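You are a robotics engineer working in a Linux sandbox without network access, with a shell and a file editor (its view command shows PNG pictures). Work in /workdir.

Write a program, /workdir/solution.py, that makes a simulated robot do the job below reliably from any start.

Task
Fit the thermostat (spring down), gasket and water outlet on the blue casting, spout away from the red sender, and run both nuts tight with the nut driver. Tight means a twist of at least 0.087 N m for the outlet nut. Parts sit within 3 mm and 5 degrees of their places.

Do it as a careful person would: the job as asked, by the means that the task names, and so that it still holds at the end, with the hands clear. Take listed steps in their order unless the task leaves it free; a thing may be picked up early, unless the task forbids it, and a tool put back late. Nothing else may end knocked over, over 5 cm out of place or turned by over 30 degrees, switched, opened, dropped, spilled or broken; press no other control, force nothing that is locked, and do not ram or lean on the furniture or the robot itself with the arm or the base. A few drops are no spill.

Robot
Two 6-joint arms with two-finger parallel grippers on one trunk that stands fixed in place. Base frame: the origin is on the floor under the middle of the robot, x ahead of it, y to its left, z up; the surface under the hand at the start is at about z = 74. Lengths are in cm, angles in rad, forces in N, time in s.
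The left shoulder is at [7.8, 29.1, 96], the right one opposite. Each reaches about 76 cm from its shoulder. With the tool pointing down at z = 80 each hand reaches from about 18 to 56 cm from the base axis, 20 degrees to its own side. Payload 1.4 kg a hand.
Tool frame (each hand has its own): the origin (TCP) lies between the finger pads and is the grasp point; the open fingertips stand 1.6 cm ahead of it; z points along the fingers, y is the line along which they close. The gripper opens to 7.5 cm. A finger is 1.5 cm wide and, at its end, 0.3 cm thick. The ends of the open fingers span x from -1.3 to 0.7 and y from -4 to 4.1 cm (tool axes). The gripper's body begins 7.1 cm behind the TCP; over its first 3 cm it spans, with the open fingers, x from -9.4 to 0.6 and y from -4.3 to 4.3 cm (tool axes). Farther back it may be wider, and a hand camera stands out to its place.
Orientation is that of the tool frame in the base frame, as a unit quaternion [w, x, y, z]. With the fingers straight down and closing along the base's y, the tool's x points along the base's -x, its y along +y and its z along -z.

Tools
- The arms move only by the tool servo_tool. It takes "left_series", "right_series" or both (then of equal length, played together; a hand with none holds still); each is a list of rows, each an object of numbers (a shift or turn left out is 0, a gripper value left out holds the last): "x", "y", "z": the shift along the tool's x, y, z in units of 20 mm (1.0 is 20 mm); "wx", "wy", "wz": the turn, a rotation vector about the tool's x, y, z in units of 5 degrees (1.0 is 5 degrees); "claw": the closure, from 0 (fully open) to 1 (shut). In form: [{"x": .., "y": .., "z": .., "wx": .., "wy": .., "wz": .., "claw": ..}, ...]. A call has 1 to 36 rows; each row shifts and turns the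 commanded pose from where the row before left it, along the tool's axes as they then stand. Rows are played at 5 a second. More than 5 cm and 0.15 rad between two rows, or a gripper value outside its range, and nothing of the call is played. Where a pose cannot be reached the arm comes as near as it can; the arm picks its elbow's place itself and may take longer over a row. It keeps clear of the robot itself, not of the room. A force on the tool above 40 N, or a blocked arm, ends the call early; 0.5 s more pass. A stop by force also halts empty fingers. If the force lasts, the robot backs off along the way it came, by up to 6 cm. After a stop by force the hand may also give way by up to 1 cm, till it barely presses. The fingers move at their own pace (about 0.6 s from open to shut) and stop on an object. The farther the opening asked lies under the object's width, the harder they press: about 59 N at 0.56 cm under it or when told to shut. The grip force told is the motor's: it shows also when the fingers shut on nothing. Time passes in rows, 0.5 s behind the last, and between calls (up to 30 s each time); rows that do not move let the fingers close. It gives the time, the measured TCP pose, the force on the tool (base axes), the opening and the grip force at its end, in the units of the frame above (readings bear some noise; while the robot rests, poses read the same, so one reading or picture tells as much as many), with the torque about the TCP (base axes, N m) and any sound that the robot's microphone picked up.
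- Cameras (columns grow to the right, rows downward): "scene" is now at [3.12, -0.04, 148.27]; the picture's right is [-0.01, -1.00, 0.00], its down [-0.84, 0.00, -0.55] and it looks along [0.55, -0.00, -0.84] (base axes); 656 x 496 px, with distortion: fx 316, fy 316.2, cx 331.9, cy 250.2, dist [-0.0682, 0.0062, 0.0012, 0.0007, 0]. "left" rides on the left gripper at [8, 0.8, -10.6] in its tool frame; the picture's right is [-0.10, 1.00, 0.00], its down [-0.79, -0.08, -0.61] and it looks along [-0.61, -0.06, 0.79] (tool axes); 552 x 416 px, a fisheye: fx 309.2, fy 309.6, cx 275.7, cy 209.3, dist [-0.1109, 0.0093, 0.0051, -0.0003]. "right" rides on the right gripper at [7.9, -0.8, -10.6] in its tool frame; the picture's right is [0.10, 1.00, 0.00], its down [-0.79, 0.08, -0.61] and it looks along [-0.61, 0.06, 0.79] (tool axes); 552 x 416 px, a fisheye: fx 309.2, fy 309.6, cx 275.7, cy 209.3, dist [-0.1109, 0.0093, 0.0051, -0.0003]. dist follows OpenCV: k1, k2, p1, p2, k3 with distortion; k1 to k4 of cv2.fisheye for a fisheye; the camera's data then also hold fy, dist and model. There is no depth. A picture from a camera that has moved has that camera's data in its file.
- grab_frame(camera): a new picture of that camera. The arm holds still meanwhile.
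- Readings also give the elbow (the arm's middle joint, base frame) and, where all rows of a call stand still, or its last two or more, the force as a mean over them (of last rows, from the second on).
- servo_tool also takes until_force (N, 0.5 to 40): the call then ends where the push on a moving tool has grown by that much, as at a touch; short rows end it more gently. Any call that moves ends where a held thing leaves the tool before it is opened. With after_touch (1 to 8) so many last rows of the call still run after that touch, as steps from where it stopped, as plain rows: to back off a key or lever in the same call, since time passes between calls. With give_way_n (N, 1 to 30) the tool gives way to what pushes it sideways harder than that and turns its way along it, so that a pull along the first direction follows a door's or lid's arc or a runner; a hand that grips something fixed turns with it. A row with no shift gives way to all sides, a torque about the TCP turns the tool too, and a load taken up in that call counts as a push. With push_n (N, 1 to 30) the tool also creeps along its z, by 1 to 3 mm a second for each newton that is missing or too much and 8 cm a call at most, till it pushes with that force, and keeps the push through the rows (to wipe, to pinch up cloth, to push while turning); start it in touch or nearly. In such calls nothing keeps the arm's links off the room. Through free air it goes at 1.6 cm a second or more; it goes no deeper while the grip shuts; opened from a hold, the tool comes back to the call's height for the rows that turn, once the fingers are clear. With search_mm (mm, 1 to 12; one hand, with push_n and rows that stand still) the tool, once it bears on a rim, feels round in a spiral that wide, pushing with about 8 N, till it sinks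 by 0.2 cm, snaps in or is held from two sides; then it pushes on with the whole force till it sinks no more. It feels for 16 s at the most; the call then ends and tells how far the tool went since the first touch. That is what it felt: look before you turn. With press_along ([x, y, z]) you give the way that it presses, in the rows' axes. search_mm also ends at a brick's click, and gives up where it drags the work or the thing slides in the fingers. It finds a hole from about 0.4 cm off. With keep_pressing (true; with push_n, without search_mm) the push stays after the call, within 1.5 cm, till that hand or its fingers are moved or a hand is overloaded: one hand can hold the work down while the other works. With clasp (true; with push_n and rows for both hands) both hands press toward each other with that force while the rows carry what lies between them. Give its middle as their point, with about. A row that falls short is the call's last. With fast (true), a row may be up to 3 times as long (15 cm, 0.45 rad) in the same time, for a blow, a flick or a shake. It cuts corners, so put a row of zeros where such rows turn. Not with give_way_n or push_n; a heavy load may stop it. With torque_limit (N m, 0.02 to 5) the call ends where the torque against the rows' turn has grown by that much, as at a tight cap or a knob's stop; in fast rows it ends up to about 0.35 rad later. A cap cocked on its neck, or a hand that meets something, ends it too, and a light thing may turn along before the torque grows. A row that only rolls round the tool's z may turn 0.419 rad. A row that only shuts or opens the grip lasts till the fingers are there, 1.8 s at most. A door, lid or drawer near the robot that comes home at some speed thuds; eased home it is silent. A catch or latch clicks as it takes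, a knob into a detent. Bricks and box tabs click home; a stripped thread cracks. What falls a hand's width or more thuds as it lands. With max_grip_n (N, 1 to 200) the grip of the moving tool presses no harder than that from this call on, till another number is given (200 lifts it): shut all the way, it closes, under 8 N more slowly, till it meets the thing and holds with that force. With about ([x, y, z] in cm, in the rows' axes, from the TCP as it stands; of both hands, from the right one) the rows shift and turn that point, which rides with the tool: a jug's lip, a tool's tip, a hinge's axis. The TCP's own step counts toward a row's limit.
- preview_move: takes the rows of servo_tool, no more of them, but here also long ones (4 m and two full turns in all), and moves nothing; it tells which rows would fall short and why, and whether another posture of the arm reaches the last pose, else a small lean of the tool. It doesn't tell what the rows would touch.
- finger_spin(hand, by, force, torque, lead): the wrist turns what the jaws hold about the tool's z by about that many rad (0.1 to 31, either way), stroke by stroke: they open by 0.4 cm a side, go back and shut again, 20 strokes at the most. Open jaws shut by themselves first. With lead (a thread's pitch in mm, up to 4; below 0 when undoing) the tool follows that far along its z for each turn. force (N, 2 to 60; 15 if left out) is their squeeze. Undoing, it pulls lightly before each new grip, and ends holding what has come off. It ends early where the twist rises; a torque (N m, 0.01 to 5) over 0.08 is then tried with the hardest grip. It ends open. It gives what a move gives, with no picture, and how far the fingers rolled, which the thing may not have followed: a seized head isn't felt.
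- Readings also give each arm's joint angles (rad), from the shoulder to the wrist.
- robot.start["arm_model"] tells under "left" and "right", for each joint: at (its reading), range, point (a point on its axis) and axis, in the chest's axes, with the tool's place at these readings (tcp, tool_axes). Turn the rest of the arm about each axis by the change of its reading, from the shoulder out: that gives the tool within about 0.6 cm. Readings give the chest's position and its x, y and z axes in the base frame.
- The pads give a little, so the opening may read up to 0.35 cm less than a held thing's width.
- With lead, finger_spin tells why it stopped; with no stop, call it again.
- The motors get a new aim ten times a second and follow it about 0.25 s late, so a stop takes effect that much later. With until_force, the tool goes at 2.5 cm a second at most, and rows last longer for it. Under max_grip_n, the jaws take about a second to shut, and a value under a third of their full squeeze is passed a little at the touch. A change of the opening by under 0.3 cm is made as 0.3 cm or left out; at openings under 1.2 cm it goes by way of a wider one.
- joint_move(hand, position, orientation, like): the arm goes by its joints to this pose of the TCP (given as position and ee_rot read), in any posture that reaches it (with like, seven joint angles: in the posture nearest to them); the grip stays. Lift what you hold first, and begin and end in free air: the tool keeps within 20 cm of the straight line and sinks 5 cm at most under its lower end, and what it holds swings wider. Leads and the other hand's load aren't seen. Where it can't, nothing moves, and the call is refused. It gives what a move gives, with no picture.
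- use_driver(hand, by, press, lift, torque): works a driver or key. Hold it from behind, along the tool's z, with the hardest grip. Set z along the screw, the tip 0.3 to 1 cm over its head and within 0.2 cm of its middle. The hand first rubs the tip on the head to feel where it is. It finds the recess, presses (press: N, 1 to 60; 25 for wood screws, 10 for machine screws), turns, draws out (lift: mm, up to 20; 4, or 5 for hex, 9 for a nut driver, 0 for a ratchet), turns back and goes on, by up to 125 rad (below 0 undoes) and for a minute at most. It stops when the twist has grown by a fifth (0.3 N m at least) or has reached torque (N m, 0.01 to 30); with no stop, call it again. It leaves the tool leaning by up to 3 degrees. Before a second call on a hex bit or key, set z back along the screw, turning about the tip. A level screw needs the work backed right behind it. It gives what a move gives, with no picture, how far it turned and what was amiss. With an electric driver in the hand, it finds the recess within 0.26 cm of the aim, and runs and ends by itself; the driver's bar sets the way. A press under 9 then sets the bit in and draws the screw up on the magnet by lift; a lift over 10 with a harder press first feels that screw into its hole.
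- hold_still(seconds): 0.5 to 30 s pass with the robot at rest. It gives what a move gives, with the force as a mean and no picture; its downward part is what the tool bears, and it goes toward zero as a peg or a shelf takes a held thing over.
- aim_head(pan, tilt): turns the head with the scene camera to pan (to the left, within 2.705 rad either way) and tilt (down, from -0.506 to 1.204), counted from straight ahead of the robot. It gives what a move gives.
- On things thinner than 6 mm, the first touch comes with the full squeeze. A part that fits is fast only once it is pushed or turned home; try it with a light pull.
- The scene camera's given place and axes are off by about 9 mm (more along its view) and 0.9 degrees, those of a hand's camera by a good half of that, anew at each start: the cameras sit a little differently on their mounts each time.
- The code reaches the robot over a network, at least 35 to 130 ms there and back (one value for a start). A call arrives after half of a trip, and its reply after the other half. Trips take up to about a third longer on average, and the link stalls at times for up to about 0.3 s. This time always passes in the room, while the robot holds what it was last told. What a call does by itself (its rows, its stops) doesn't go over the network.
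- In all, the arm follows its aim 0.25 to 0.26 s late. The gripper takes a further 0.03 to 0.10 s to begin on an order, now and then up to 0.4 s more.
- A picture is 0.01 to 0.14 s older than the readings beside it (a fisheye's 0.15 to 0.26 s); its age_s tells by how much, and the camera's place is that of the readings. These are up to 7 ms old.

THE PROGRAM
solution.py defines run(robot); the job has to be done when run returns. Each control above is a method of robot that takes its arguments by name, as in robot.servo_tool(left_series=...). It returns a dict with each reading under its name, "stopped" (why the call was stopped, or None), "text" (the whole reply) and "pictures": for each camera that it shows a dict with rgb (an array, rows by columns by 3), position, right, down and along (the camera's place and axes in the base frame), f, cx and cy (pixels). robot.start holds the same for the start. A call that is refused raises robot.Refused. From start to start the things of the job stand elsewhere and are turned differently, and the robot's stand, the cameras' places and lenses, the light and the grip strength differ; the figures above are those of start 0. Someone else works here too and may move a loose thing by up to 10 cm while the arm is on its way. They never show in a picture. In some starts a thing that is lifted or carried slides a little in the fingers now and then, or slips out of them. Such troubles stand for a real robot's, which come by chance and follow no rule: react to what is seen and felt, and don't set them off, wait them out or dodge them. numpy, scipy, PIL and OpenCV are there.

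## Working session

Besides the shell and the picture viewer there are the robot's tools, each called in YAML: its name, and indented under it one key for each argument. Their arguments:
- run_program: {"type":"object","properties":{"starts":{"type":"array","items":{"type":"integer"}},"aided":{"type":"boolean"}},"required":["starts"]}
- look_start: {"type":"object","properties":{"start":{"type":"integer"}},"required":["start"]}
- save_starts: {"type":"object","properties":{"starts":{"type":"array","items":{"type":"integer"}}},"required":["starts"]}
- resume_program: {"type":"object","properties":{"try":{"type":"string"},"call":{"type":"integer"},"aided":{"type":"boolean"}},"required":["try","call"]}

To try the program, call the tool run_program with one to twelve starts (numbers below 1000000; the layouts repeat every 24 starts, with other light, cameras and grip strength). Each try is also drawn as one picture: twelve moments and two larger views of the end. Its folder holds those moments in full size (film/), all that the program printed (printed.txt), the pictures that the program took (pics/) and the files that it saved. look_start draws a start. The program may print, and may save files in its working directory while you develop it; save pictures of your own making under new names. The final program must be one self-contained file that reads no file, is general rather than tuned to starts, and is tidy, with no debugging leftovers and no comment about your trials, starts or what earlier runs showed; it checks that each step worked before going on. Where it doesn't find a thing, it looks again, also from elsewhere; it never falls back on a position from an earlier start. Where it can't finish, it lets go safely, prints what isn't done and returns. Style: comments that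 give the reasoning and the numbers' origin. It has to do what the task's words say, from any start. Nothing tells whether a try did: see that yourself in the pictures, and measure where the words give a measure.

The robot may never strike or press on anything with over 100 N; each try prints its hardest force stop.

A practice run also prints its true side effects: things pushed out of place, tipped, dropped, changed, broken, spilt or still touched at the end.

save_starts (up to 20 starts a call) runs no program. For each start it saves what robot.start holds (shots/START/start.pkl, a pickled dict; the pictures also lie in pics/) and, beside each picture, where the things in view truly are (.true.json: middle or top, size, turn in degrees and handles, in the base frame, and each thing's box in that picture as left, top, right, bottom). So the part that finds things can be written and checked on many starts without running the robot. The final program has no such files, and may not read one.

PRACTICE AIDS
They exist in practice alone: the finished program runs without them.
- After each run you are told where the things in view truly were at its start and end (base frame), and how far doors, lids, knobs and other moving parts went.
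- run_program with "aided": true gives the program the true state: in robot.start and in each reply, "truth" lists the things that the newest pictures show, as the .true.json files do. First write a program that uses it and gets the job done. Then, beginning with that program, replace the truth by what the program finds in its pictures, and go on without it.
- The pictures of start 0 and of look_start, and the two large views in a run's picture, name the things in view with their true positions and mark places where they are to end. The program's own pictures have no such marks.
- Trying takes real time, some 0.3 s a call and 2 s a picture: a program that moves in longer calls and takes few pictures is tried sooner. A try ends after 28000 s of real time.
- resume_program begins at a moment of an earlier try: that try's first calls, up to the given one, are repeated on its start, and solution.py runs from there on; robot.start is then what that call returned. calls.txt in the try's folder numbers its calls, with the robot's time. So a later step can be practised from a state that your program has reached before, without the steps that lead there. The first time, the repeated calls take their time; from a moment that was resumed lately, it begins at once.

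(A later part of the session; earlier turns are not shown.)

```bash
cd /workdir; ls runs | tail -15; for d in runs/031_start*; do echo "== $d"; grep TRIAL $d/log.txt | cut -c1-220; done
```

```text
030_start4
030_start5
030_start9
031_start24
031_start25
031_start27
031_start28
031_start30
031_start31
031_start32
031_start33
031_start34
031_start43
031_start44
031_start45
== runs/031_start24
== runs/031_start25
== runs/031_start27
TRIAL nut0 yaw  -5 t 15 s-0.40 e 0.15 lean 50 (-0.51 -0.04  0.00|  5) (-0.11 -0.10  0.01|  6) ( 0.02 -0.08 -0.11|  7) ( 0.01 -0.09 -0.71|  9) OK
TRIAL nut0 yaw -24 t 15 s-0.40 e 0.70 lean 52 (-0.46 -0.02 -0.10|  4) ( 0.13 -0.07 -0.10| 13) ( 0.05 -0.08 -0.12|  9) ( 0.12 -0.10 -0.08| 11) no
TRIAL nut0 yaw -28 t  9 s-0.40 e 0.40 lean 62 (-0.56 -0.02 -0.03|  3) ( 0.03 -0.09 -0.08| 11) ( 0.05 -0.09 -0.07| 10) ( 0.11 -0.10 -0.07|  6) no
TRIAL nut0 yaw  16 t 21 s-0.40 e 0.40 lean 63 (-0.45 -0.20 -0.11|  4) ( 0.05 -0.01 -0.15|  9) ( 0.05  0.02 -0.12|  3) ( 0.16 -0.01 -0.12| 10) no
TRIAL nut0 yaw -12 t 15 s-0.40 e 0.40 lean 65 (-0.35 -0.04 -0.10|  1) ( 0.08 -0.08 -0.15| 14) ( 0.08 -0.09 -0.32|  2) ( 0.02 -0.09 -0.74|  3) OK
TRIAL nut1 yaw  17 t 15 s-0.40 e 0.15 lean 65 (-0.56 -0.11 -0.13|  3) (-0.11 -0.03 -0.14|  5) (-0.03 -0.02 -0.13|  2) (-0.01 -0.03 -0.13| 12) no
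TRIAL nut1 yaw -14 t  9 s-0.40 e 0.40 lean 67 (-0.43 -0.02 -0.08|  2) ( 0.08  0.01 -0.15| 14) ( 0.09 -0.03 -0.14|  3) ( 0.07 -0.03 -0.77|  5) OK
TRIAL nut1 yaw -12 t 21 s-0.40 e 0.40 lean 68 (-0.52 -0.14 -0.15|  2) ( 0.18 -0.06 -0.11| 15) ( 0.09 -0.08 -0.12|  7) ( 0.06 -0.08 -0.75|  6) OK
TRIAL nut1 yaw -17 t 15 s-0.40 e 0.70 lean 68 (-0.49 -0.11 -0.12|  5) ( 0.15 -0.03 -0.14|  9) ( 0.03 -0.06 -0.14|  5) ( 0.03 -0.06 -0.14| 14) no
TRIAL nut1 yaw -17 t 15 s-0.40 e 0.40 lean 67 (-0.45 -0.10 -0.10|  4) ( 0.06 -0.04 -0.13|  6) ( 0.04 -0.06 -0.12|  6) ( 0.08 -0.09 -0.79|  6) OK
TRIAL hole         t 15 s 0.00 e-0.20 lean 60 (-0.09 -0.05 -0.14|  4) (-0.18 -0.00  0.03|  2) (-0.10 -0.00 -0.57|  5) (-0.19 -0.01 -1.15|  4) OK
TRIAL hole         t-15 s-0.50 e 0.50 lean 60 (-0.42 -0.01  0.01|  3) (-0.15 -0.04 -0.36|  4) (-0.18 -0.02 -0.66|  6) (-0.17 -0.03 -1.07|  4) OK
TRIAL hole         t-10 s-0.40 e 0.40 lean 61 (-0.33 -0.02 -0.06|  3) (-0.10 -0.03 -0.37|  5) (-0.19 -0.03 -0.65|  6) (-0.18 -0.01 -1.09|  4) OK
TRIAL hole         t 15 s 0.30 e 0.25 lean 61 ( 0.26 -0.07  0.01|  4) ( 0.11 -0.04 -0.02|  4) ( 0.09  0.01 -0.13|  8) ( 0.76  0.09 -0.01| 16) no
TRIAL hole         t-15 s-0.50 e 0.20 lean 63 (-0.64 -0.00  0.01|  4) (-0.20 -0.02 -0.16|  4) (-0.12 -0.02 -0.56|  5) (-0.11 -0.01 -1.00|  4) OK
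== runs/031_start28
TRIAL nut0 yaw  14 t 15 s-0.40 e 0.40 lean 56 (-0.38  0.03 -0.04|  2) ( 0.02 -0.04 -0.08| 16) ( 0.13 -0.05 -0.07|  8) ( 0.17 -0.07 -0.74|  3) OK
TRIAL nut0 yaw  -1 t  9 s-0.40 e 0.40 lean 57 (-0.46 -0.08 -0.01|  2) ( 0.08 -0.04 -0.38|  7) ( 0.05 -0.05 -0.49|  4) ( 0.07 -0.06 -0.77|  6) OK
== runs/031_start30
TRIAL nut0 yaw -10 t  9 s-0.40 e 0.40 lean 46 (-0.54  0.15 -0.09|  0) ( 0.10 -0.07 -0.09|  7) ( 0.03 -0.06 -0.17|  2) ( 0.07 -0.04 -0.17|  7) no
TRIAL nut0 yaw  -5 t 15 s-0.40 e 0.40 lean 46 (-0.70  0.05 -0.12|  3) ( 0.01  0.02 -0.02|  4) (-0.03 -0.01 -0.11|  6) ( 0.03  0.01 -0.78|  6) OK
TRIAL nut0 yaw -20 t 21 s-0.40 e 0.40 lean 46 (-0.67  0.01 -0.13|  1) (-0.01 -0.04 -0.12| 11) ( 0.05 -0.03 -0.08| 10) ( 0.10 -0.05 -0.09| 11) no
TRIAL nut0 yaw   9 t 15 s-0.40 e 0.15 lean 47 (-0.64 -0.03 -0.12|  2) (-0.20  0.05 -0.12|  6) ( 0.01 -0.01 -0.15|  4) ( 0.08 -0.06 -0.17| 11) no
TRIAL nut0 yaw   0 t 15 s-0.40 e 0.70 lean 47 (-0.70  0.04 -0.10|  3) ( 0.09 -0.01 -0.27|  8) (-0.02  0.01 -0.12|  3) ( 0.05 -0.06 -0.71|  5) OK
TRIAL nut1 yaw -12 t 15 s-0.40 e 0.40 lean 47 (-0.71  0.03 -0.00|  1) (-0.05 -0.06 -0.12|  7) (-0.04 -0.05 -0.10|  6) ( 0.05 -0.07 -0.13| 12) no
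TRIAL nut1 yaw  15 t  9 s-0.40 e 0.40 lean 47 (-0.64  0.04 -0.06|  3) ( 0.01 -0.06 -0.11|  2) ( 0.05 -0.03 -0.12|  5) ( 0.14 -0.02 -0.17| 10) no
TRIAL nut1 yaw  15 t 15 s-0.40 e 0.70 lean 47 (-0.82 -0.00 -0.17|  3) ( 0.04 -0.03 -0.21| 13) (-0.00 -0.03 -0.18|  6) ( 0.10 -0.03 -0.19| 11) no
TRIAL nut1 yaw  16 t 15 s-0.40 e 0.15 lean 47 (-0.85 -0.05 -0.17|  5) (-0.21 -0.10 -0.17|  5) (-0.14 -0.06 -0.12|  6) ( 0.10 -0.00 -0.21| 10) no
TRIAL nut1 yaw   3 t 21 s-0.40 e 0.40 lean 47 (-0.84 -0.08 -0.25|  1) (-0.14 -0.06 -0.21|  5) (-0.12 -0.06 -0.18|  6) ( 0.12 -0.02 -0.49|  5) OK
TRIAL hole         t 15 s 0.30 e 0.00 lean 47 ( 0.05 -0.09 -0.09|  3) (-0.07 -0.05  0.10|  6) (-0.00 -0.03 -0.21|  3) (-0.03 -0.00 -0.67|  2) OK
TRIAL hole         t 15 s 0.00 e-0.20 lean 47 (-0.04 -0.09  0.09|  3) (-0.09 -0.08  0.20|  6) ( 0.01 -0.04 -0.20|  3) (-0.06  0.03 -0.77|  4) OK
TRIAL hole         t-15 s-0.50 e 0.50 lean 47 (-0.79 -0.01  0.09|  2) ( 0.08 -0.11  0.09|  9) ( 0.10 -0.09 -0.00|  7) ( 0.70 -0.10 -0.05| 11) no
TRIAL hole         t-10 s-0.40 e 0.40 lean 48 (-0.68  0.02  0.06|  2) ( 0.05 -0.15  0.11|  5) ( 0.08 -0.12 -0.00|  5) ( 0.65 -0.22 -0.04|  8) no
TRIAL hole         t 15 s 0.30 e 0.25 lean 48 (-0.01  0.04 -0.04|  1) (-0.02 -0.03 -0.04|  2) (-0.00 -0.03 -0.18|  2) (-0.03  0.01 -0.62|  1) OK
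TRIAL hole         t-15 s-0.50 e 0.20 lean 48 (-0.80 -0.07  0.12|  1) (-0.03 -0.23  0.16|  5) (-0.02 -0.21  0.02|  6) ( 0.88 -0.30 -0.03|  8) no
== runs/031_start31
TRIAL nut0 yaw -20 t  9 s-0.40 e 0.40 lean 30 (-0.80  0.05 -0.01|  6) (-0.11 -0.06 -0.02|  7) (-0.00 -0.03 -0.06|  8) ( 0.25 -0.03 -0.10| 10) no
TRIAL nut0 yaw  -6 t 15 s-0.40 e 0.70 lean 31 (-0.56 -0.02 -0.06|  4) ( 0.11  0.01 -0.18|  3) ( 0.13  0.02 -0.32|  4) ( 0.08  0.01 -0.79|  3) OK
TRIAL nut0 yaw -18 t 21 s-0.40 e 0.40 lean 32 (-0.70 -0.10 -0.16|  2) (-0.17 -0.05 -0.16|  8) (-0.05 -0.02 -0.15|  4) ( 0.05 -0.02 -0.15| 10) no
TRIAL nut0 yaw  11 t 15 s-0.40 e 0.15 lean 32 (-0.57 -0.01 -0.07|  4) (-0.10 -0.00 -0.08|  7) ( 0.01  0.08 -0.11|  6) ( 0.05  0.05 -0.10| 13) no
TRIAL nut0 yaw  -0 t 15 s-0.40 e 0.40 lean 32 (-0.80 -0.16 -0.04|  5) ( 0.02 -0.05 -0.08|  6) ( 0.08  0.03 -0.25|  4) ( 0.06  0.02 -0.74|  7) OK
TRIAL nut1 yaw  -1 t  9 s-0.40 e 0.40 lean 32 (-0.68 -0.01 -0.04|  2) ( 0.03 -0.00 -0.09|  5) ( 0.05  0.01 -0.36|  5) ( 0.03 -0.00 -0.78|  5) OK
TRIAL nut1 yaw  10 t 15 s-0.40 e 0.15 lean 32 (-0.73  0.01 -0.07|  5) (-0.26 -0.03 -0.07|  6) (-0.05  0.04 -0.09|  8) (-0.00  0.00 -0.08| 14) no
TRIAL nut1 yaw -12 t 15 s-0.40 e 0.70 lean 32 (-0.84 -0.01  0.02|  2) ( 0.07  0.01 -0.15|  8) (-0.01 -0.02 -0.11|  5) ( 0.02  0.01 -0.09| 11) no
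TRIAL nut1 yaw   2 t 15 s-0.40 e 0.40 lean 32 (-0.66 -0.12 -0.02|  2) ( 0.06  0.00 -0.18|  5) ( 0.03  0.00 -0.18|  2) ( 0.04  0.01 -0.68|  6) OK
TRIAL nut1 yaw   5 t 21 s-0.40 e 0.40 lean 32 (-0.81 -0.09 -0.16|  2) (-0.06  0.02 -0.20|  7) (-0.01  0.03 -0.18|  6) ( 0.06  0.02 -0.20| 11) no
TRIAL hole         t 15 s 0.30 e 0.00 lean 32 ( 0.06 -0.11 -0.07|  4) (-0.08 -0.08 -0.03|  6) (-0.05 -0.03 -0.36|  4) (-0.07 -0.05 -0.79|  5) OK
TRIAL hole         t 15 s 0.00 e-0.20 lean 32 (-0.09  0.12  0.13|  3) (-0.13  0.02  0.10|  1) (-0.08  0.03 -0.34|  4) (-0.11  0.04 -0.83|  4) OK
TRIAL hole         t-15 s-0.50 e 0.50 lean 31 (-0.66  0.05  0.08|  2) ( 0.05  0.06  0.13|  6) (-0.08  0.05 -0.26|  6) (-0.08  0.03 -0.81|  2) OK
TRIAL hole         t-10 s-0.40 e 0.40 lean 31 (-0.45  0.05  0.21|  1) ( 0.02  0.04 -0.01|  6) (-0.08 -0.01 -0.48|  6) (-0.08  0.02 -0.89|  2) OK
TRIAL hole         t 15 s 0.30 e 0.25 lean 32 ( 0.21  0.02 -0.04|  3) ( 0.14  0.01 -0.04|  4) ( 0.22 -0.00 -0.05|  6) ( 0.82  0.04 -0.00| 15) no
TRIAL hole         t-15 s-0.50 e 0.20 lean 31 (-0.41 -0.04  0.16|  2) ( 0.04 -0.02  0.13|  6) (-0.11  0.01 -0.46|  7) (-0.09  0.05 -0.78|  3) OK
== runs/031_start32
TRIAL nut0 yaw   6 t 15 s-0.40 e 0.15 lean 57 (-0.53  0.23 -0.01|  2) (-0.05  0.13  0.08| 10) ( 0.08  0.12  0.07|  5) ( 0.64  0.09 -0.00|  9) no
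TRIAL nut0 yaw -20 t 21 s-0.40 e 0.40 lean 59 (-0.41  0.07 -0.06|  4) ( 0.01 -0.03 -0.07|  7) (-0.04 -0.04 -0.09|  6) ( 0.21 -0.08 -0.10| 14) no
TRIAL nut0 yaw  15 t 15 s-0.40 e 0.40 lean 61 (-0.66  0.11 -0.07|  3) (-0.00 -0.01 -0.11|  7) ( 0.01 -0.03 -0.11|  1) ( 0.18 -0.07 -0.14| 12) no
TRIAL nut0 yaw -14 t  9 s-0.40 e 0.40 lean 62 (-0.66  0.20 -0.03|  3) (-0.06 -0.01 -0.08|  6) (-0.03 -0.05 -0.11|  2) ( 0.07 -0.08 -0.14| 12) no
TRIAL nut0 yaw  15 t 15 s-0.40 e 0.70 lean 65 (-0.60  0.16 -0.06|  1) ( 0.25 -0.05 -0.05| 14) (-0.00 -0.00 -0.00|  1) ( 0.19 -0.05 -0.11| 11) no
TRIAL nut1 yaw  -5 t  9 s-0.40 e 0.40 lean 73 (-0.34  0.02 -0.07|  3) ( 0.25 -0.02 -0.13|  6) ( 0.22 -0.03 -0.13|  5) ( 0.45 -0.10 -0.16| 11) no
== runs/031_start33
TRIAL nut0 yaw  -6 t 15 s-0.40 e 0.40 lean 51 (-0.39  0.13  0.00|  3) (-0.05 -0.01 -0.20|  8) (-0.02 -0.02 -0.35|  6) (-0.04 -0.00 -0.77|  5) OK
TRIAL nut0 yaw  22 t 15 s-0.40 e 0.70 lean 51 (-0.64  0.10 -0.08|  7) ( 0.35  0.21  0.10|  6) ( 0.12  0.11 -0.06|  4) ( 0.35  0.02 -0.22|  3) no
TRIAL nut0 yaw  28 t  9 s-0.40 e 0.40 lean 52 (-0.42  0.17  0.01|  1) (-0.07 -0.02 -0.08|  9) (-0.06 -0.02 -0.08| 10) ( 0.00 -0.02 -0.08| 14) no
TRIAL nut0 yaw -30 t 15 s-0.40 e 0.15 lean 53 (-0.71  0.21 -0.07|  3) (-0.28 -0.03 -0.11|  6) (-0.12 -0.05 -0.10|  9) ( 0.01 -0.03 -0.09| 16) no
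TRIAL nut0 yaw -27 t 21 s-0.40 e 0.40 lean 55 (-0.50  0.04 -0.14|  1) (-0.11 -0.03 -0.13| 12) (-0.07 -0.04 -0.10|  7) ( 0.04 -0.03 -0.10| 10) no
TRIAL nut1 yaw  11 t 15 s-0.40 e 0.15 lean 56 (-0.60 -0.02 -0.06|  5) (-0.15  0.00 -0.08|  5) (-0.03 -0.00 -0.11|  6) (-0.03 -0.00 -0.74|  5) OK
TRIAL nut1 yaw -17 t 15 s-0.40 e 0.40 lean 60 (-0.60 -0.06 -0.10|  3) ( 0.02 -0.02 -0.19| 14) ( 0.01 -0.04 -0.18|  5) ( 0.08 -0.01 -0.19| 15) no
TRIAL nut1 yaw  -4 t 21 s-0.40 e 0.40 lean 57 (-0.85 -0.04 -0.20|  2) (-0.03 -0.02 -0.23|  3) ( 0.00 -0.02 -0.29|  4) (-0.03 -0.00 -0.78|  5) OK
TRIAL nut1 yaw  16 t  9 s-0.40 e 0.40 lean 58 (-0.57  0.06 -0.07|  4) (-0.03  0.01 -0.14| 14) (-0.01 -0.00 -0.13| 11) ( 0.12 -0.00 -0.14| 13) no
TRIAL nut1 yaw -16 t 15 s-0.40 e 0.70 lean 59 (-0.61 -0.00 -0.08|  2) ( 0.28  0.01 -0.05| 14) ( 0.30  0.01 -0.03|  2) ( 0.38  0.03 -0.10| 11) no
TRIAL hole         t 15 s 0.30 e 0.00 lean 62 ( 0.23 -0.01 -0.04|  0) (-0.12 -0.06 -0.15|  4) (-0.08 -0.04 -0.57|  4) (-0.13 -0.06 -1.13|  3) OK
TRIAL hole         t 15 s 0.00 e-0.20 lean 62 (-0.09 -0.06 -0.18|  2) (-0.15 -0.06 -0.08|  4) (-0.06 -0.05 -0.58|  4) (-0.11 -0.06 -1.20|  4) OK
TRIAL hole         t-15 s-0.50 e 0.50 lean 62 (-0.36 -0.00 -0.02|  3) (-0.12 -0.00 -0.43| 11) (-0.08 -0.04 -0.75|  4) (-0.03 -0.06 -1.15|  2) OK
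TRIAL hole         t-10 s-0.40 e 0.40 lean 61 (-0.12 -0.08 -0.04|  3) (-0.05 -0.04 -0.59|  6) (-0.05 -0.03 -0.70|  4) ( 0.02 -0.06 -1.16|  2) OK
TRIAL hole         t 15 s 0.30 e 0.25 lean 62 ( 0.35 -0.00  0.02|  4) ( 0.35 -0.01 -0.01|  4) ( 0.54  0.01  0.03|  3) ( 1.37 -0.10  0.05|  8) no
TRIAL hole         t-15 s-0.50 e 0.20 lean 61 (-0.19 -0.06 -0.05|  3) (-0.06 -0.02 -0.42|  7) (-0.03 -0.02 -0.73|  6) ( 0.05 -0.05 -1.21|  3) OK
== runs/031_start34
TRIAL nut0 yaw  19 t 21 s-0.40 e 0.40 lean 59 (-0.47  0.12 -0.16|  5) ( 0.17 -0.01 -0.16| 17) ( 0.15 -0.02 -0.17| 11) ( 0.42 -0.07 -0.17| 16) no
TRIAL nut1 yaw -18 t 15 s-0.40 e 0.15 lean 61 (-0.60  0.03 -0.15|  2) (-0.06 -0.07 -0.17|  5) ( 0.08 -0.08 -0.18|  5) ( 0.10 -0.08 -0.17| 11) no
TRIAL nut1 yaw -13 t 15 s-0.40 e 0.70 lean 61 (-0.53 -0.08 -0.14|  1) ( 0.15 -0.07 -0.17| 13) ( 0.07 -0.11 -0.16|  4) ( 0.11 -0.08 -0.76|  4) OK
TRIAL nut1 yaw -13 t  9 s-0.40 e 0.40 lean 62 (-0.47  0.02 -0.12|  4) ( 0.05 -0.07 -0.18| 10) ( 0.04 -0.07 -0.17|  5) ( 0.12 -0.08 -0.71|  4) OK
TRIAL nut1 yaw  -0 t 15 s-0.40 e 0.40 lean 62 (-0.48  0.06 -0.16|  2) ( 0.09 -0.05 -0.31|  6) ( 0.08 -0.06 -0.38|  3) ( 0.12 -0.06 -0.83|  4) OK
TRIAL hole         t 15 s 0.00 e-0.20 lean 60 (-0.08  0.02  0.08|  2) (-0.14  0.03  0.07|  7) (-0.04  0.01 -0.39|  7) (-0.09  0.03 -1.11|  3) OK
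TRIAL hole         t-10 s-0.40 e 0.40 lean 60 (-0.58  0.02  0.07| 12) (-0.00 -0.01 -0.34| 16) (-0.07 -0.02 -0.92| 16) (-0.06 -0.03 -0.90|  4) OK
TRIAL hole         t 15 s 0.30 e 0.25 lean 59 ( 0.04  0.01 -0.24|  3) ( 0.02 -0.01 -0.27|  2) ( 0.01 -0.01 -0.23|  6) (-0.02 -0.01 -0.75|  9) OK
== runs/031_start43
TRIAL nut0 yaw  10 t 15 s-0.40 e 0.40 lean 60 (-0.26  0.25  0.14|  2) ( 0.63  0.30  0.32|  5) ( 0.72  0.26  0.25|  1) ( 0.99  0.20  0.13|  6) no
TRIAL nut0 yaw -20 t  9 s-0.40 e 0.40 lean 62 (-0.36  0.06  0.04|  5) ( 0.06 -0.08 -0.07| 12) ( 0.10 -0.10 -0.04|  8) ( 0.52 -0.10 -0.05| 12) no
TRIAL nut0 yaw  17 t 21 s-0.40 e 0.40 lean 63 (-0.40  0.16  0.11|  2) ( 0.33 -0.07  0.07|  4) ( 0.28 -0.10  0.06|  2) ( 0.55 -0.11 -0.06| 10) no
TRIAL hole         t-10 s-0.40 e 0.40 lean 65 (-0.36 -0.01 -0.05|  2) ( 0.09 -0.01 -0.22|  5) ( 0.11 -0.00 -0.30|  3) ( 0.08 -0.00 -1.00|  3) OK
TRIAL hole         t-15 s-0.50 e 0.20 lean 66 (-0.44 -0.07 -0.01|  2) (-0.08 -0.02 -0.21|  4) (-0.01 -0.02 -0.49|  6) (-0.03 -0.00 -0.92|  1) OK
== runs/031_start44
TRIAL nut0 yaw   3 t 15 s-0.40 e 0.70 lean 38 (-0.67 -0.01 -0.07|  1) ( 0.30  0.05 -0.27|  6) ( 0.22  0.07 -0.23|  6) ( 0.26 -0.05 -0.62|  7) OK
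TRIAL nut0 yaw  18 t 21 s-0.40 e 0.40 lean 38 (-0.81  0.02 -0.32|  3) (-0.03 -0.03 -0.26|  6) ( 0.06 -0.03 -0.23|  6) ( 0.22 -0.02 -0.29|  9) no
TRIAL nut0 yaw  -2 t 15 s-0.40 e 0.15 lean 38 (-0.63 -0.02 -0.11|  1) (-0.15  0.06 -0.14|  6) ( 0.11  0.02 -0.15|  6) ( 0.20  0.05 -0.72|  7) OK
TRIAL nut0 yaw   8 t 15 s-0.40 e 0.40 lean 37 (-0.69  0.04 -0.10|  5) ( 0.01 -0.06 -0.23|  3) (-0.01 -0.08 -0.23|  7) ( 0.24 -0.10 -0.26|  9) no
TRIAL nut0 yaw  -8 t  9 s-0.40 e 0.40 lean 37 (-0.68 -0.14 -0.20|  5) ( 0.08 -0.04 -0.23|  6) (-0.07 -0.14 -0.28|  6) ( 0.20 -0.07 -0.31|  9) no
TRIAL nut1 yaw  13 t 15 s-0.40 e 0.70 lean 38 (-0.74 -0.08 -0.12|  1) ( 0.29 -0.06 -0.14|  6) ( 0.06 -0.04 -0.24|  5) ( 0.25 -0.11 -0.26|  9) no
TRIAL nut1 yaw -14 t 21 s-0.40 e 0.40 lean 36 (-0.84 -0.05 -0.16|  1) (-0.28 -0.18 -0.29|  5) (-0.74 -0.18 -0.16|  6) ( 0.03 -0.03 -0.15| 10) no
TRIAL nut1 yaw  20 t 15 s-0.40 e 0.15 lean 35 (-0.73  0.06 -0.27|  2) (-0.27  0.06 -0.47|  6) (-0.07  0.02 -0.50|  5) ( 0.33 -0.03 -0.52|  9) OK
TRIAL nut1 yaw  11 t  9 s-0.40 e 0.40 lean 35 (-0.76  0.05 -0.35|  4) ( 0.01  0.09 -0.33|  5) (-0.11  0.05 -0.48|  6) (-0.00  0.07 -0.55|  8) OK
TRIAL hole         t 15 s 0.30 e 0.00 lean 35 ( 0.31  0.09 -0.08|  4) ( 0.13  0.09 -0.09|  4) ( 0.34  0.10 -0.26|  6) ( 0.28  0.16 -0.52|  8) OK
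TRIAL hole         t 15 s 0.00 e-0.20 lean 35 ( 0.06  0.08 -0.08|  4) (-0.03  0.07 -0.08|  4) ( 0.27  0.10 -0.26|  6) ( 0.40  0.17 -0.54| 10) OK
TRIAL hole         t-15 s-0.50 e 0.50 lean 36 (-0.61 -0.05  0.02|  2) ( 0.42  0.08 -0.11|  5) (-0.20 -0.02 -0.53|  5) (-0.00  0.00 -0.48| 15) OK
TRIAL hole         t-10 s-0.40 e 0.40 lean 36 (-0.49  0.01 -0.03|  1) ( 0.23 -0.01 -0.05|  5) (-0.24 -0.03 -0.52|  6) ( 0.35 -0.03 -0.48| 10) OK
TRIAL hole         t 15 s 0.30 e 0.25 lean 36 ( 0.24  0.02 -0.08|  2) ( 0.25  0.02 -0.07|  3) ( 0.16  0.05 -0.25|  4) ( 0.28  0.06 -0.48|  9) OK
TRIAL hole         t-15 s-0.50 e 0.20 lean 36 (-0.62  0.03  0.02|  1) ( 0.09  0.02 -0.10|  5) (-0.25  0.01 -0.55|  8) ( 0.40  0.05 -0.74|  3) OK
== runs/031_start45
TRIAL nut0 yaw  15 t 15 s-0.40 e 0.40 lean 50 (-0.57  0.11 -0.10|  2) (-0.01 -0.01 -0.19|  7) (-0.02 -0.01 -0.16|  6) ( 0.01 -0.01 -0.14| 12) no
TRIAL nut0 yaw  16 t  9 s-0.40 e 0.40 lean 50 (-0.59  0.00 -0.07|  4) ( 0.05  0.01 -0.14|  7) ( 0.03 -0.01 -0.11|  7) ( 0.07 -0.02 -0.11| 12) no
TRIAL nut0 yaw  14 t 15 s-0.40 e 0.15 lean 50 (-0.70  0.10 -0.14|  5) (-0.23  0.01 -0.15|  5) ( 0.01 -0.02 -0.18|  7) ( 0.06 -0.03 -0.16| 10) no
TRIAL nut0 yaw  28 t 15 s-0.40 e 0.70 lean 51 (-0.77 -0.02 -0.17|  4) ( 0.02  0.00 -0.17| 15) ( 0.03  0.01 -0.14|  8) ( 0.15 -0.03 -0.14|  9) no
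TRIAL nut0 yaw  11 t 21 s-0.40 e 0.40 lean 52 (-0.70  0.17 -0.19|  6) (-0.08 -0.00 -0.19|  7) ( 0.03  0.00 -0.20|  4) ( 0.08 -0.03 -0.20| 10) no
TRIAL nut1 yaw   9 t 15 s-0.40 e 0.15 lean 52 (-0.60 -0.03 -0.12|  3) (-0.13 -0.00 -0.16|  6) (-0.02 -0.00 -0.20| 11) ( 0.01  0.01 -0.83|  7) OK
TRIAL nut1 yaw   8 t 21 s-0.40 e 0.40 lean 53 (-0.59  0.01 -0.20|  2) ( 0.04 -0.01 -0.31|  9) ( 0.03  0.01 -0.37|  5) (-0.01 -0.00 -0.85|  8) OK
TRIAL nut1 yaw -11 t 15 s-0.40 e 0.70 lean 54 (-0.43 -0.06 -0.16|  2) ( 0.16  0.01 -0.36| 12) ( 0.07  0.01 -0.41|  4) ( 0.04  0.00 -0.83|  6) OK
TRIAL nut1 yaw  -2 t  9 s-0.40 e 0.40 lean 55 (-0.36  0.06 -0.10|  3) ( 0.03  0.00 -0.37|  6) ( 0.02  0.01 -0.51|  3) ( 0.02  0.02 -0.83|  8) OK
TRIAL nut1 yaw   0 t 15 s-0.40 e 0.40 lean 55 (-0.54  0.01 -0.15|  3) ( 0.05  0.01 -0.31| 13) ( 0.04  0.01 -0.39|  8) ( 0.01  0.01 -0.82|  6) OK
TRIAL hole         t 15 s 0.30 e 0.00 lean 55 ( 0.44 -0.03 -0.01|  3) ( 0.03 -0.02 -0.12|  4) (-0.01 -0.05 -0.65|  2) (-0.05 -0.04 -1.25|  3) OK
TRIAL hole         t 15 s 0.00 e-0.20 lean 55 (-0.04 -0.03 -0.27|  3) (-0.08 -0.05 -0.16|  4) ( 0.01 -0.04 -0.68|  4) (-0.05 -0.03 -1.23|  4) OK
TRIAL hole         t-15 s-0.50 e 0.50 lean 54 (-0.20  0.00 -0.09|  4) (-0.06  0.02 -0.47|  6) (-0.07  0.08 -0.89|  6) (-0.02 -0.04 -1.25|  2) OK
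TRIAL hole         t-10 s-0.40 e 0.40 lean 54 (-0.26  0.03 -0.06|  4) (-0.03  0.04 -0.51|  5) (-0.05  0.04 -0.79|  6) (-0.02  0.00 -1.15|  4) OK
TRIAL hole         t 15 s 0.30 e 0.25 lean 55 ( 0.51 -0.02  0.00|  3) ( 0.48 -0.02 -0.00|  4) ( 0.75  0.01  0.06|  1) ( 1.43 -0.01  0.05| 10) no
TRIAL hole         t-15 s-0.50 e 0.20 lean 55 (-0.35  0.02 -0.06|  4) (-0.04  0.04 -0.38|  6) (-0.05  0.08 -0.77|  2) (-0.01  0.04 -1.17|  4) OK
```

```bash
cd /workdir; wc -l src/*.py devtools.py x.py; cat x.py; cat src/80_job.py
```

```text
   151 src/10_geometry.py
   420 src/20_vision.py
   135 src/30_models.py
    65 src/40_estimate.py
   219 src/50_hand.py
   143 src/55_things.py
   212 src/60_bench.py
   227 src/70_handling.py
   264 src/80_job.py
   147 devtools.py
    40 x.py
  2023 total


def trial(job, hand, top, tilt, start, end, tag):
    ahead = unit((top @ inv(hand.grip))[:3, 2] * [1, 1, 0]); axes = np.array([ahead, np.cross(Z, ahead), Z])
    def pose(along, up, tilt):
        return frame(along * ahead + up * Z) @ about(top[:3, 3], turn(np.cross(ahead, Z), tilt)) @ top
    def at():
        p = job.see_held(hand, 0.03); return '(%5.2f %5.2f %5.2f|%3.0f)' % (*(axes @ (p - top)[:3, 3]), np.linalg.norm(hand.force))
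    job.bring(hand, pose(start, 0, tilt), 0.8)
    hand.guide((pose(start, 0, tilt), 0 * Z, 5), (pose(start, 0, tilt), -2 * Z, 3)); a = at()
    hand.guide((pose(end, 0, tilt), -2 * Z, 8)); b = at()
    hand.guide((pose(0, -0.4, 0.6 * tilt), -2 * Z, 8)); c = at()
    hand.guide((pose(0, -0.7, 0), -2 * Z, 8), (pose(0, -1.0, 0), -Z, 3)); d = at()
    ok = hand.load[2, 3] < top[2, 3] - 0.45 and np.hypot(*(hand.load - top)[:2, 3]) < 0.45
    log('TRIAL', tag, 't%3.0f s%5.2f e%5.2f' % (tilt / DEG, start, end), 'lean %.0f' % (np.arccos(-(top @ inv(hand.grip))[2, 2]) / DEG), a, b, c, d, 'OK' if ok else 'no')
    job.lift(hand, 2.5)


def run(robot):
    job = dev_run(robot, last=5)
    if not all(n.fitted for n in job.nuts): return
    rng = np.random.default_rng(int(job.robot.t * 10))
    P = [(15, -.4, .4), (9, -.4, .4), (21, -.4, .4), (15, -.4, .15), (15, -.4, .7)]
    for k, nut in enumerate(job.nuts):
        for i in rng.permutation(5):
            def one():
                hand, start = job.take_driver(nut); job.see_nut(hand, nut, start)
                err = rng.choice([0, -15, 15]); behind = (yaw_of(start) - yaw_of(nut.pose) + err * DEG) % STROKE
                top = frame(nut.pose[:3, 3] + NUT_HIGH / 2 * Z) @ turn(Z, yaw_of(start) - behind)
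                ty = true(job.robot, 'driver')[0][1] + 90 - yaw_of(hand.load) / DEG
                tn = min(true(job.robot, 'outlet nut'), key=lambda c: np.linalg.norm(c[0] - nut.pose[:3, 3]))[1] + 90
                trial(job, hand, top, P[i][0] * DEG, *P[i][1:], 'nut%d yaw%4.0f' % (k, wrap(yaw_of(top) / DEG + ty - tn, 60)))
            try: one()
            except Failed: job.recover()
    for q in [(15, .3, 0), (15, 0, -.2), (-15, -.5, .5), (-10, -.4, .4), (15, .3, .25), (-15, -.5, .2)]:
        try:
            tops = spun(frame(HOLDER), 10); hand, top = job.take(job.driver, np.stack([tops, raised(tops, -3)], 1))
            trial(job, hand, top, q[0] * DEG, *q[1:], 'hole        ')
        except Failed: job.recover()
    job.attempt(job.return_driver); print('back')


# ---------------------------------------------------------------- the job

SOCKET_DEPTH = 0.82
MOUTH_DOWN = NUT_TIGHT + NUT_HIGH / 2 - SOCKET_DEPTH      # the height of its mouth on a tight nut
PITCH = 0.1
STROKE = 60 * DEG                                 # from one pair of the handle's flats to the next
# A seated nut resists by 0.009 N m more with each degree. The reading wanders by 0.05 N m, so a rise of 0.25 is
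# safely over the 0.087 asked for, and with half a stroke more still far from the 1.5 that the thread bears.
TIGHT = 0.25


class Job(Handling):

    def check(self, hand, thing):
        """Look whether a thing that has been let go is in its place, if need be from elsewhere too."""
        goal = frame(thing.goal[:3, 3]) @ turn(Z, yaw_of(thing.pose))
        for look in (lambda: self.look(hand), lambda: self.look_from_afar(goal[:3, 3])):
            thing.pose = goal
            view = look()
            if view:
                fit = locate(thing.shape, goal, [view], spread(goal, 0.1, 0.15, 0.04, 0.04), self.all_but(thing))
                thing.pose = fit.pose if fit.merit > 0.5 else None
                if thing.in_place():
                    return self.settled(thing)
        thing.pose, thing.last = None, goal
        raise Failed(f'the {thing.name} is not in its place')

    def settled(self, thing):
        """Whether a thing is in its place, where it may also have fallen; it then counts as fitted."""
        if self.holder(thing):
            return False
        if thing.pose is None:
            self.find(thing)
        if thing.in_place():
            thing.pose, thing.fitted = frame(thing.goal[:3, 3]) @ turn(Z, yaw_of(thing.pose) * (thing.slack[3] > 90)), True
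        return thing.fitted

    def lower(self, hand, goal, height, radius, force, down):
        """Work the thing held into its place, till it is seen to be less than `down` above it."""
        for wider in (1, 1.4, 1.8):
            self.bring(hand, goal, height)
            self.rub(hand, goal, wider * radius, force)
            pose = self.see_held(hand)
            if pose[2, 3] < goal[2, 3] + down and np.hypot(*(pose - goal)[:2, 3]) < 0.3:
                return
        raise Failed(f'the {hand.held.name} does not go into its place')

    def fit_thermostat(self):
        if not self.settled(self.thermostat):
            hand, goal = self.take(self.thermostat, spun(self.thermostat.goal, 15)[:, None])
            self.bring(hand, goal, 3.2)             # the spring's end just above the face
            self.lower(hand, goal, 0.8, 0.4, 7.5, 0.11)
            self.let_go(hand, 1.0)
            self.check(hand, self.thermostat)

    def fit_gasket(self):
        if not self.settled(self.gasket):
            # The fingertips stand out below the gasket, so it is let go on the studs, half a centimetre up.
            hand, goal = self.take(self.gasket, spun(shift(0, 0, 0.55), 180)[:, None])
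            self.lower(hand, goal, 1.4, 0.2, 1.5, 0.6)
            self.let_go(hand, 0.8)
            self.check(hand, self.gasket)

    def fit_outlet(self):
        if not self.settled(self.outlet):
            hand, goal = self.take(self.outlet, self.outlet.goal[None, None])
            self.lower(hand, goal, 1.8, 0.25, 5, 0.45)
            self.let_go(hand, 1.0)
            self.check(hand, self.outlet)

    def start_nut(self, nut):
        """Set a nut on its stud and give it its first part of a turn with the fingers."""
        twist = turn(Z, -30 * DEG)
        goals = spun(nut.goal, 10)
        hand, goal = self.take(nut, np.stack([goals, goals @ twist], 1))
        for radius in (0.25, 0.35, 0.45, 0.35):
            self.bring(hand, goal, 0.5)
            self.rub(hand, goal, radius, 6)
            # Once the thread has it, it stays down under a light pull.
            hand.guide((goal @ twist, -5 * Z, 8), (goal @ twist, 8 * Z, 5))
            pose = self.see_held(hand)
            if np.hypot(*(pose - goal)[:2, 3]) < 0.2 and abs(pose[2, 3] - NUT_STARTED) < 0.18:
                break
        else:
            raise Failed('a nut does not catch on its stud')
        hand.guide((pose, 0 * Z, 3))
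        self.let_go(hand, 0.9, 2.5)
        self.check(hand, nut)

    # -- the nut driver

    def arcs(self, nut):
        """For each heading of the driver on a nut, the poses that it passes in turning in and in its strokes."""
        return np.array([[raised(start, z) @ turn(Z, a * DEG) for z, a in ((0, 0), (0, -40), (0, -80), (-1, 0), (-1, -80))]
                         for start in spun(raised(nut.goal, NUT_HIGH / 2), 10)])

    def take_driver(self, nut):
        """Have the driver in a hand, with a lean that will do for both nuts; returns the hand and where strokes begin."""
        driver, arcs = self.driver, self.arcs(nut)
        hand = self.holder(driver)
        if not hand and driver.pose is None:
            self.find(driver)
        if self.best_place(hand, arcs) is None if hand else tilt_of(driver.pose) > 0.5:
            self.return_driver()
        obstacles, last = self.all_but(driver) + self.room, self.arcs(self.nuts[1])
        extra = [self.costs(hand, last[:, :, None] @ driver.grasps, driver.open, obstacles).max(1).min(0) for hand in self.hands]
        return self.take(driver, arcs, np.where(driver.penalty < FALLEN, extra, np.inf))

    def hook_in(self, hand, top, tilt, start, end):
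        """Get the socket's mouth from the top of a nut or a hole down over or into it; says whether it went.

        The leaning driver (back if the tilt is positive) is set down `start` cm ahead of the middle and slid to `end`,
        so that its low rim drops over the edge even when some millimetres off. That rim then centres it."""
        ahead = unit((top @ inv(hand.grip))[:3, 2] * [1, 1, 0])

        def pose(along, up, tilt):
            return frame(along * ahead + up * Z) @ about(top[:3, 3], turn(np.cross(ahead, Z), tilt)) @ top

        self.bring(hand, pose(start, 0, tilt), 0.8)
        hand.guide((pose(start, 0, tilt), 0 * Z, 5), (pose(start, 0, tilt), -2 * Z, 3), (pose(end, 0, tilt), -2 * Z, 8),
                   (pose(0, -0.4, 0.6 * tilt), -2 * Z, 8), (pose(0, -0.7, 0), -2 * Z, 8), (pose(0, -1.0, 0), -Z, 3))
        reached = self.see_held(hand, 0.05)
        if reached[2, 3] < top[2, 3] - 0.45 and np.hypot(*(reached - top)[:2, 3]) < 0.45:
            return True
        self.lift(hand, 2.5)
        return False

    def see_nut(self, hand, nut, start):
        """With the driver in the hand, see how far down its stud a nut is and how it is turned."""
        ahead = unit((start @ inv(hand.grip))[:3, 2] * [1, 1, 0])
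        aside = np.cross(Z, ahead)
        # The farther the hand leans, the nearer the socket is to the picture's edge, and the nut is below the socket.
        changes = box((0, 2, 4), (0, -1.5, 1.5), degrees(0, 25, 12))
        loads = np.array([frame(2 * Z - back * ahead + side * aside) @ about(start[:3, 3], turn(aside, pitch)) @ start
                          for back, side, pitch in changes])
        others = self.all_but(nut, self.driver)
        cost = self.costs(hand, loads @ inv(hand.grip), hand.opening, others + self.room, 0) + abs(changes) @ [0.1, 0.1, 1]
        cost[self.clearances(loads, self.driver.balls, others) < 0.7] = np.inf
        around = apply(nut.goal, np.vstack([ring(1.1, -1.4, 8), ring(0.6, 0.4, 8)]))
        for i, load in enumerate(loads):
            hand.lens.pose = load @ inv(hand.grip) @ hand.estimate.mount()
            cost[i] += 10 * (1 - hand.lens.shows(around, DRIVER.placed(load)).mean())
        self.go(hand, loads[cost.argmin()] @ inv(hand.grip))
        view, others = self.look(hand), self.all_but(nut)
        fits = [fit_edges(NUT, shift(*nut.goal[:2, 3], z) @ turn(Z, a), [view], [0.04, 0.04, 0.08, 0.005, 0.005, 0.15], others, widest=3)
                for a in degrees(0, 60, 15) for z in np.linspace(NUT_TIGHT, NUT_STARTED, 4)]
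        best = max(fits, key=lambda fit: fit.merit)
        if best.merit < 0.5:
            raise Failed('a nut can\'t be made out on its stud')
        nut.pose = shift(*nut.goal[:2, 3], best.pose[2, 3]) @ turn(Z, yaw_of(best.pose))

    def engage(self, hand, nut, start):
        """Set the socket on a nut; returns the driver's pose at the end of a stroke."""
        # The hand's camera is unsure of its distance from the mouth, so later tries aim farther and nearer.
        for aim in (0, -0.2, 0.2, 0):
            self.see_nut(hand, nut, start)
            # The socket takes the nut when their flats are in line.
            behind = (yaw_of(start) - yaw_of(nut.pose)) % STROKE
            top = frame(nut.pose[:3, 3] + NUT_HIGH / 2 * Z) @ turn(Z, yaw_of(start) - behind)
            if self.hook_in(hand, top, 15 * DEG, aim - 0.4, aim + 0.4):
                return raised(top, -SOCKET_DEPTH) @ turn(Z, behind - max(behind + 15 * DEG, 70 * DEG))
        raise Failed('the socket does not go over the nut')

    def arc(self, hand, pose, start, end):
        """What to send to turn the driver from one angle to another."""
        rows = eased(2 + int(abs(end - start) / 0.1))
        return hand.commands([pose @ turn(Z, start + s * (end - start)) @ inv(hand.grip) for s in rows])

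    def drive(self, hand, end):
        """Turn a nut down stroke by stroke till it is tight. The driver stands on the nut while the jaws go back."""
        driver, torques = self.driver, []

        def tight(sent, openings=None):
            hand.play(sent, openings, max_grip_n=200)
            if abs(hand.opening - driver.width) > 0.45:
                raise Failed('the nut driver is not between the fingers')
            torques.append(hand.torque[2])
            # The reading has the wrist's friction in it, 0.05 to 0.15 N m.
            return torques[-1] > TIGHT + np.median([0.15] * 3 + torques[:-1])

        hand.held, driver.pose = None, end
        if tight(self.arc(hand, end, wrap(yaw_of(hand.load) - yaw_of(end)), 0)):
            return
        hand.grip = inv(min(driver.grasps[driver.penalty < FALLEN], key=lambda g: np.dot(gap(g, inv(hand.grip)), [0.02, 1])))
        for n in range(round((NUT_STARTED - NUT_TIGHT) / PITCH * 6) + 12):
            if n % 3 == 0:
                hand.anchor()
            back = [hand.sent] * 3 + self.arc(hand, end, 0, STROKE)
            ahead = back[-1:] * 5 + self.arc(hand, end, STROKE, STROKE / 2)
            if (tight(back + ahead, [driver.open] * (len(back) + 1) + [0] * (len(ahead) - 1))
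                    or tight(self.arc(hand, end, STROKE / 2, 0))):
                return
            driver.pose = end = frame([*end[:2, 3], max(MOUTH_DOWN, end[2, 3] - PITCH / 6)], end[:3, :3])
        raise Failed('a nut does not come tight')

    def tighten(self, nut):
        hand, start = self.take_driver(nut)
        if not nut.tight:
            self.drive(hand, self.engage(hand, nut, start))
            nut.tight = True
            hand.anchor()
            self.look(hand)
            # The driver stands on the nut, which tells how it sits in the hand after all those strokes.
            nut.pose = shift(*nut.pose[:2, 3], NUT_TIGHT) @ turn(Z, yaw_of(hand.load))
            hand.held, hand.grip = self.driver, inv(hand.pose) @ raised(nut.pose, MOUTH_DOWN - NUT_TIGHT)
            self.lift(hand, 3.0)
            self.see_held(hand, 0.1)
        self.see_nut(hand, nut, start)
        if nut.pose[2, 3] > NUT_TIGHT + 0.25:
            nut.tight = False
            raise Failed('a nut is not down on the flange')

    def return_driver(self):
        if self.settled(self.driver):
            return
        tops = spun(frame(HOLDER), 10)
        hand, top = self.take(self.driver, np.stack([tops, raised(tops, -3)], 1))
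        if not any(self.hook_in(hand, top, 15 * DEG, aim + 0.3, aim) for aim in (0, -0.25, 0.25, 0)):
            raise Failed('the nut driver does not go into its holder')
        hand.guide((raised(top, -3), -2 * Z, 10))
        self.see_held(hand, 0.05)
        self.let_go(hand, 2.0, 5.0)
        self.check(hand, self.driver)

    # -- all of it

    def recover(self):
        """After a failed step: get the hands up, and find out where the board is and what they still hold."""
        for hand in self.hands:
            hand.anchor()
            self.lost(hand)
            if hand.held and hand.load[2, 3] < 3:
                try:
                    self.lift(hand, 3)
                except Failed:
                    if not self.lost(hand):
                        self.let_go(hand, 2.0, 5.0)
            if not hand.held and hand.pose[2, 3] < 10:
                if hand.opening < 4:
                    hand.jaws(hand.opening + 1.5)
                hand.rise(4)
        if self.blind:
            self.find_board()

    def attempt(self, step, *args):
        for tries_left in range(6, -1, -1):
            try:
                if tries_left < 6:
                    self.recover()
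                return step(*args)
            except Failed as trouble:
                if not tries_left:
                    raise
                print(f'Trying again, since {trouble}.')

    def steps(self):
        return [('the thermostat', self.fit_thermostat), ('the gasket', self.fit_gasket), ('the outlet', self.fit_outlet),
                ('starting the left nut', lambda: self.start_nut(self.nuts[0])),
                ('starting the right nut', lambda: self.start_nut(self.nuts[1])),
                ('tightening the left nut', lambda: self.tighten(self.nuts[0])),
                ('tightening the right nut', lambda: self.tighten(self.nuts[1])),
                ('putting the nut driver back', self.return_driver)]
```

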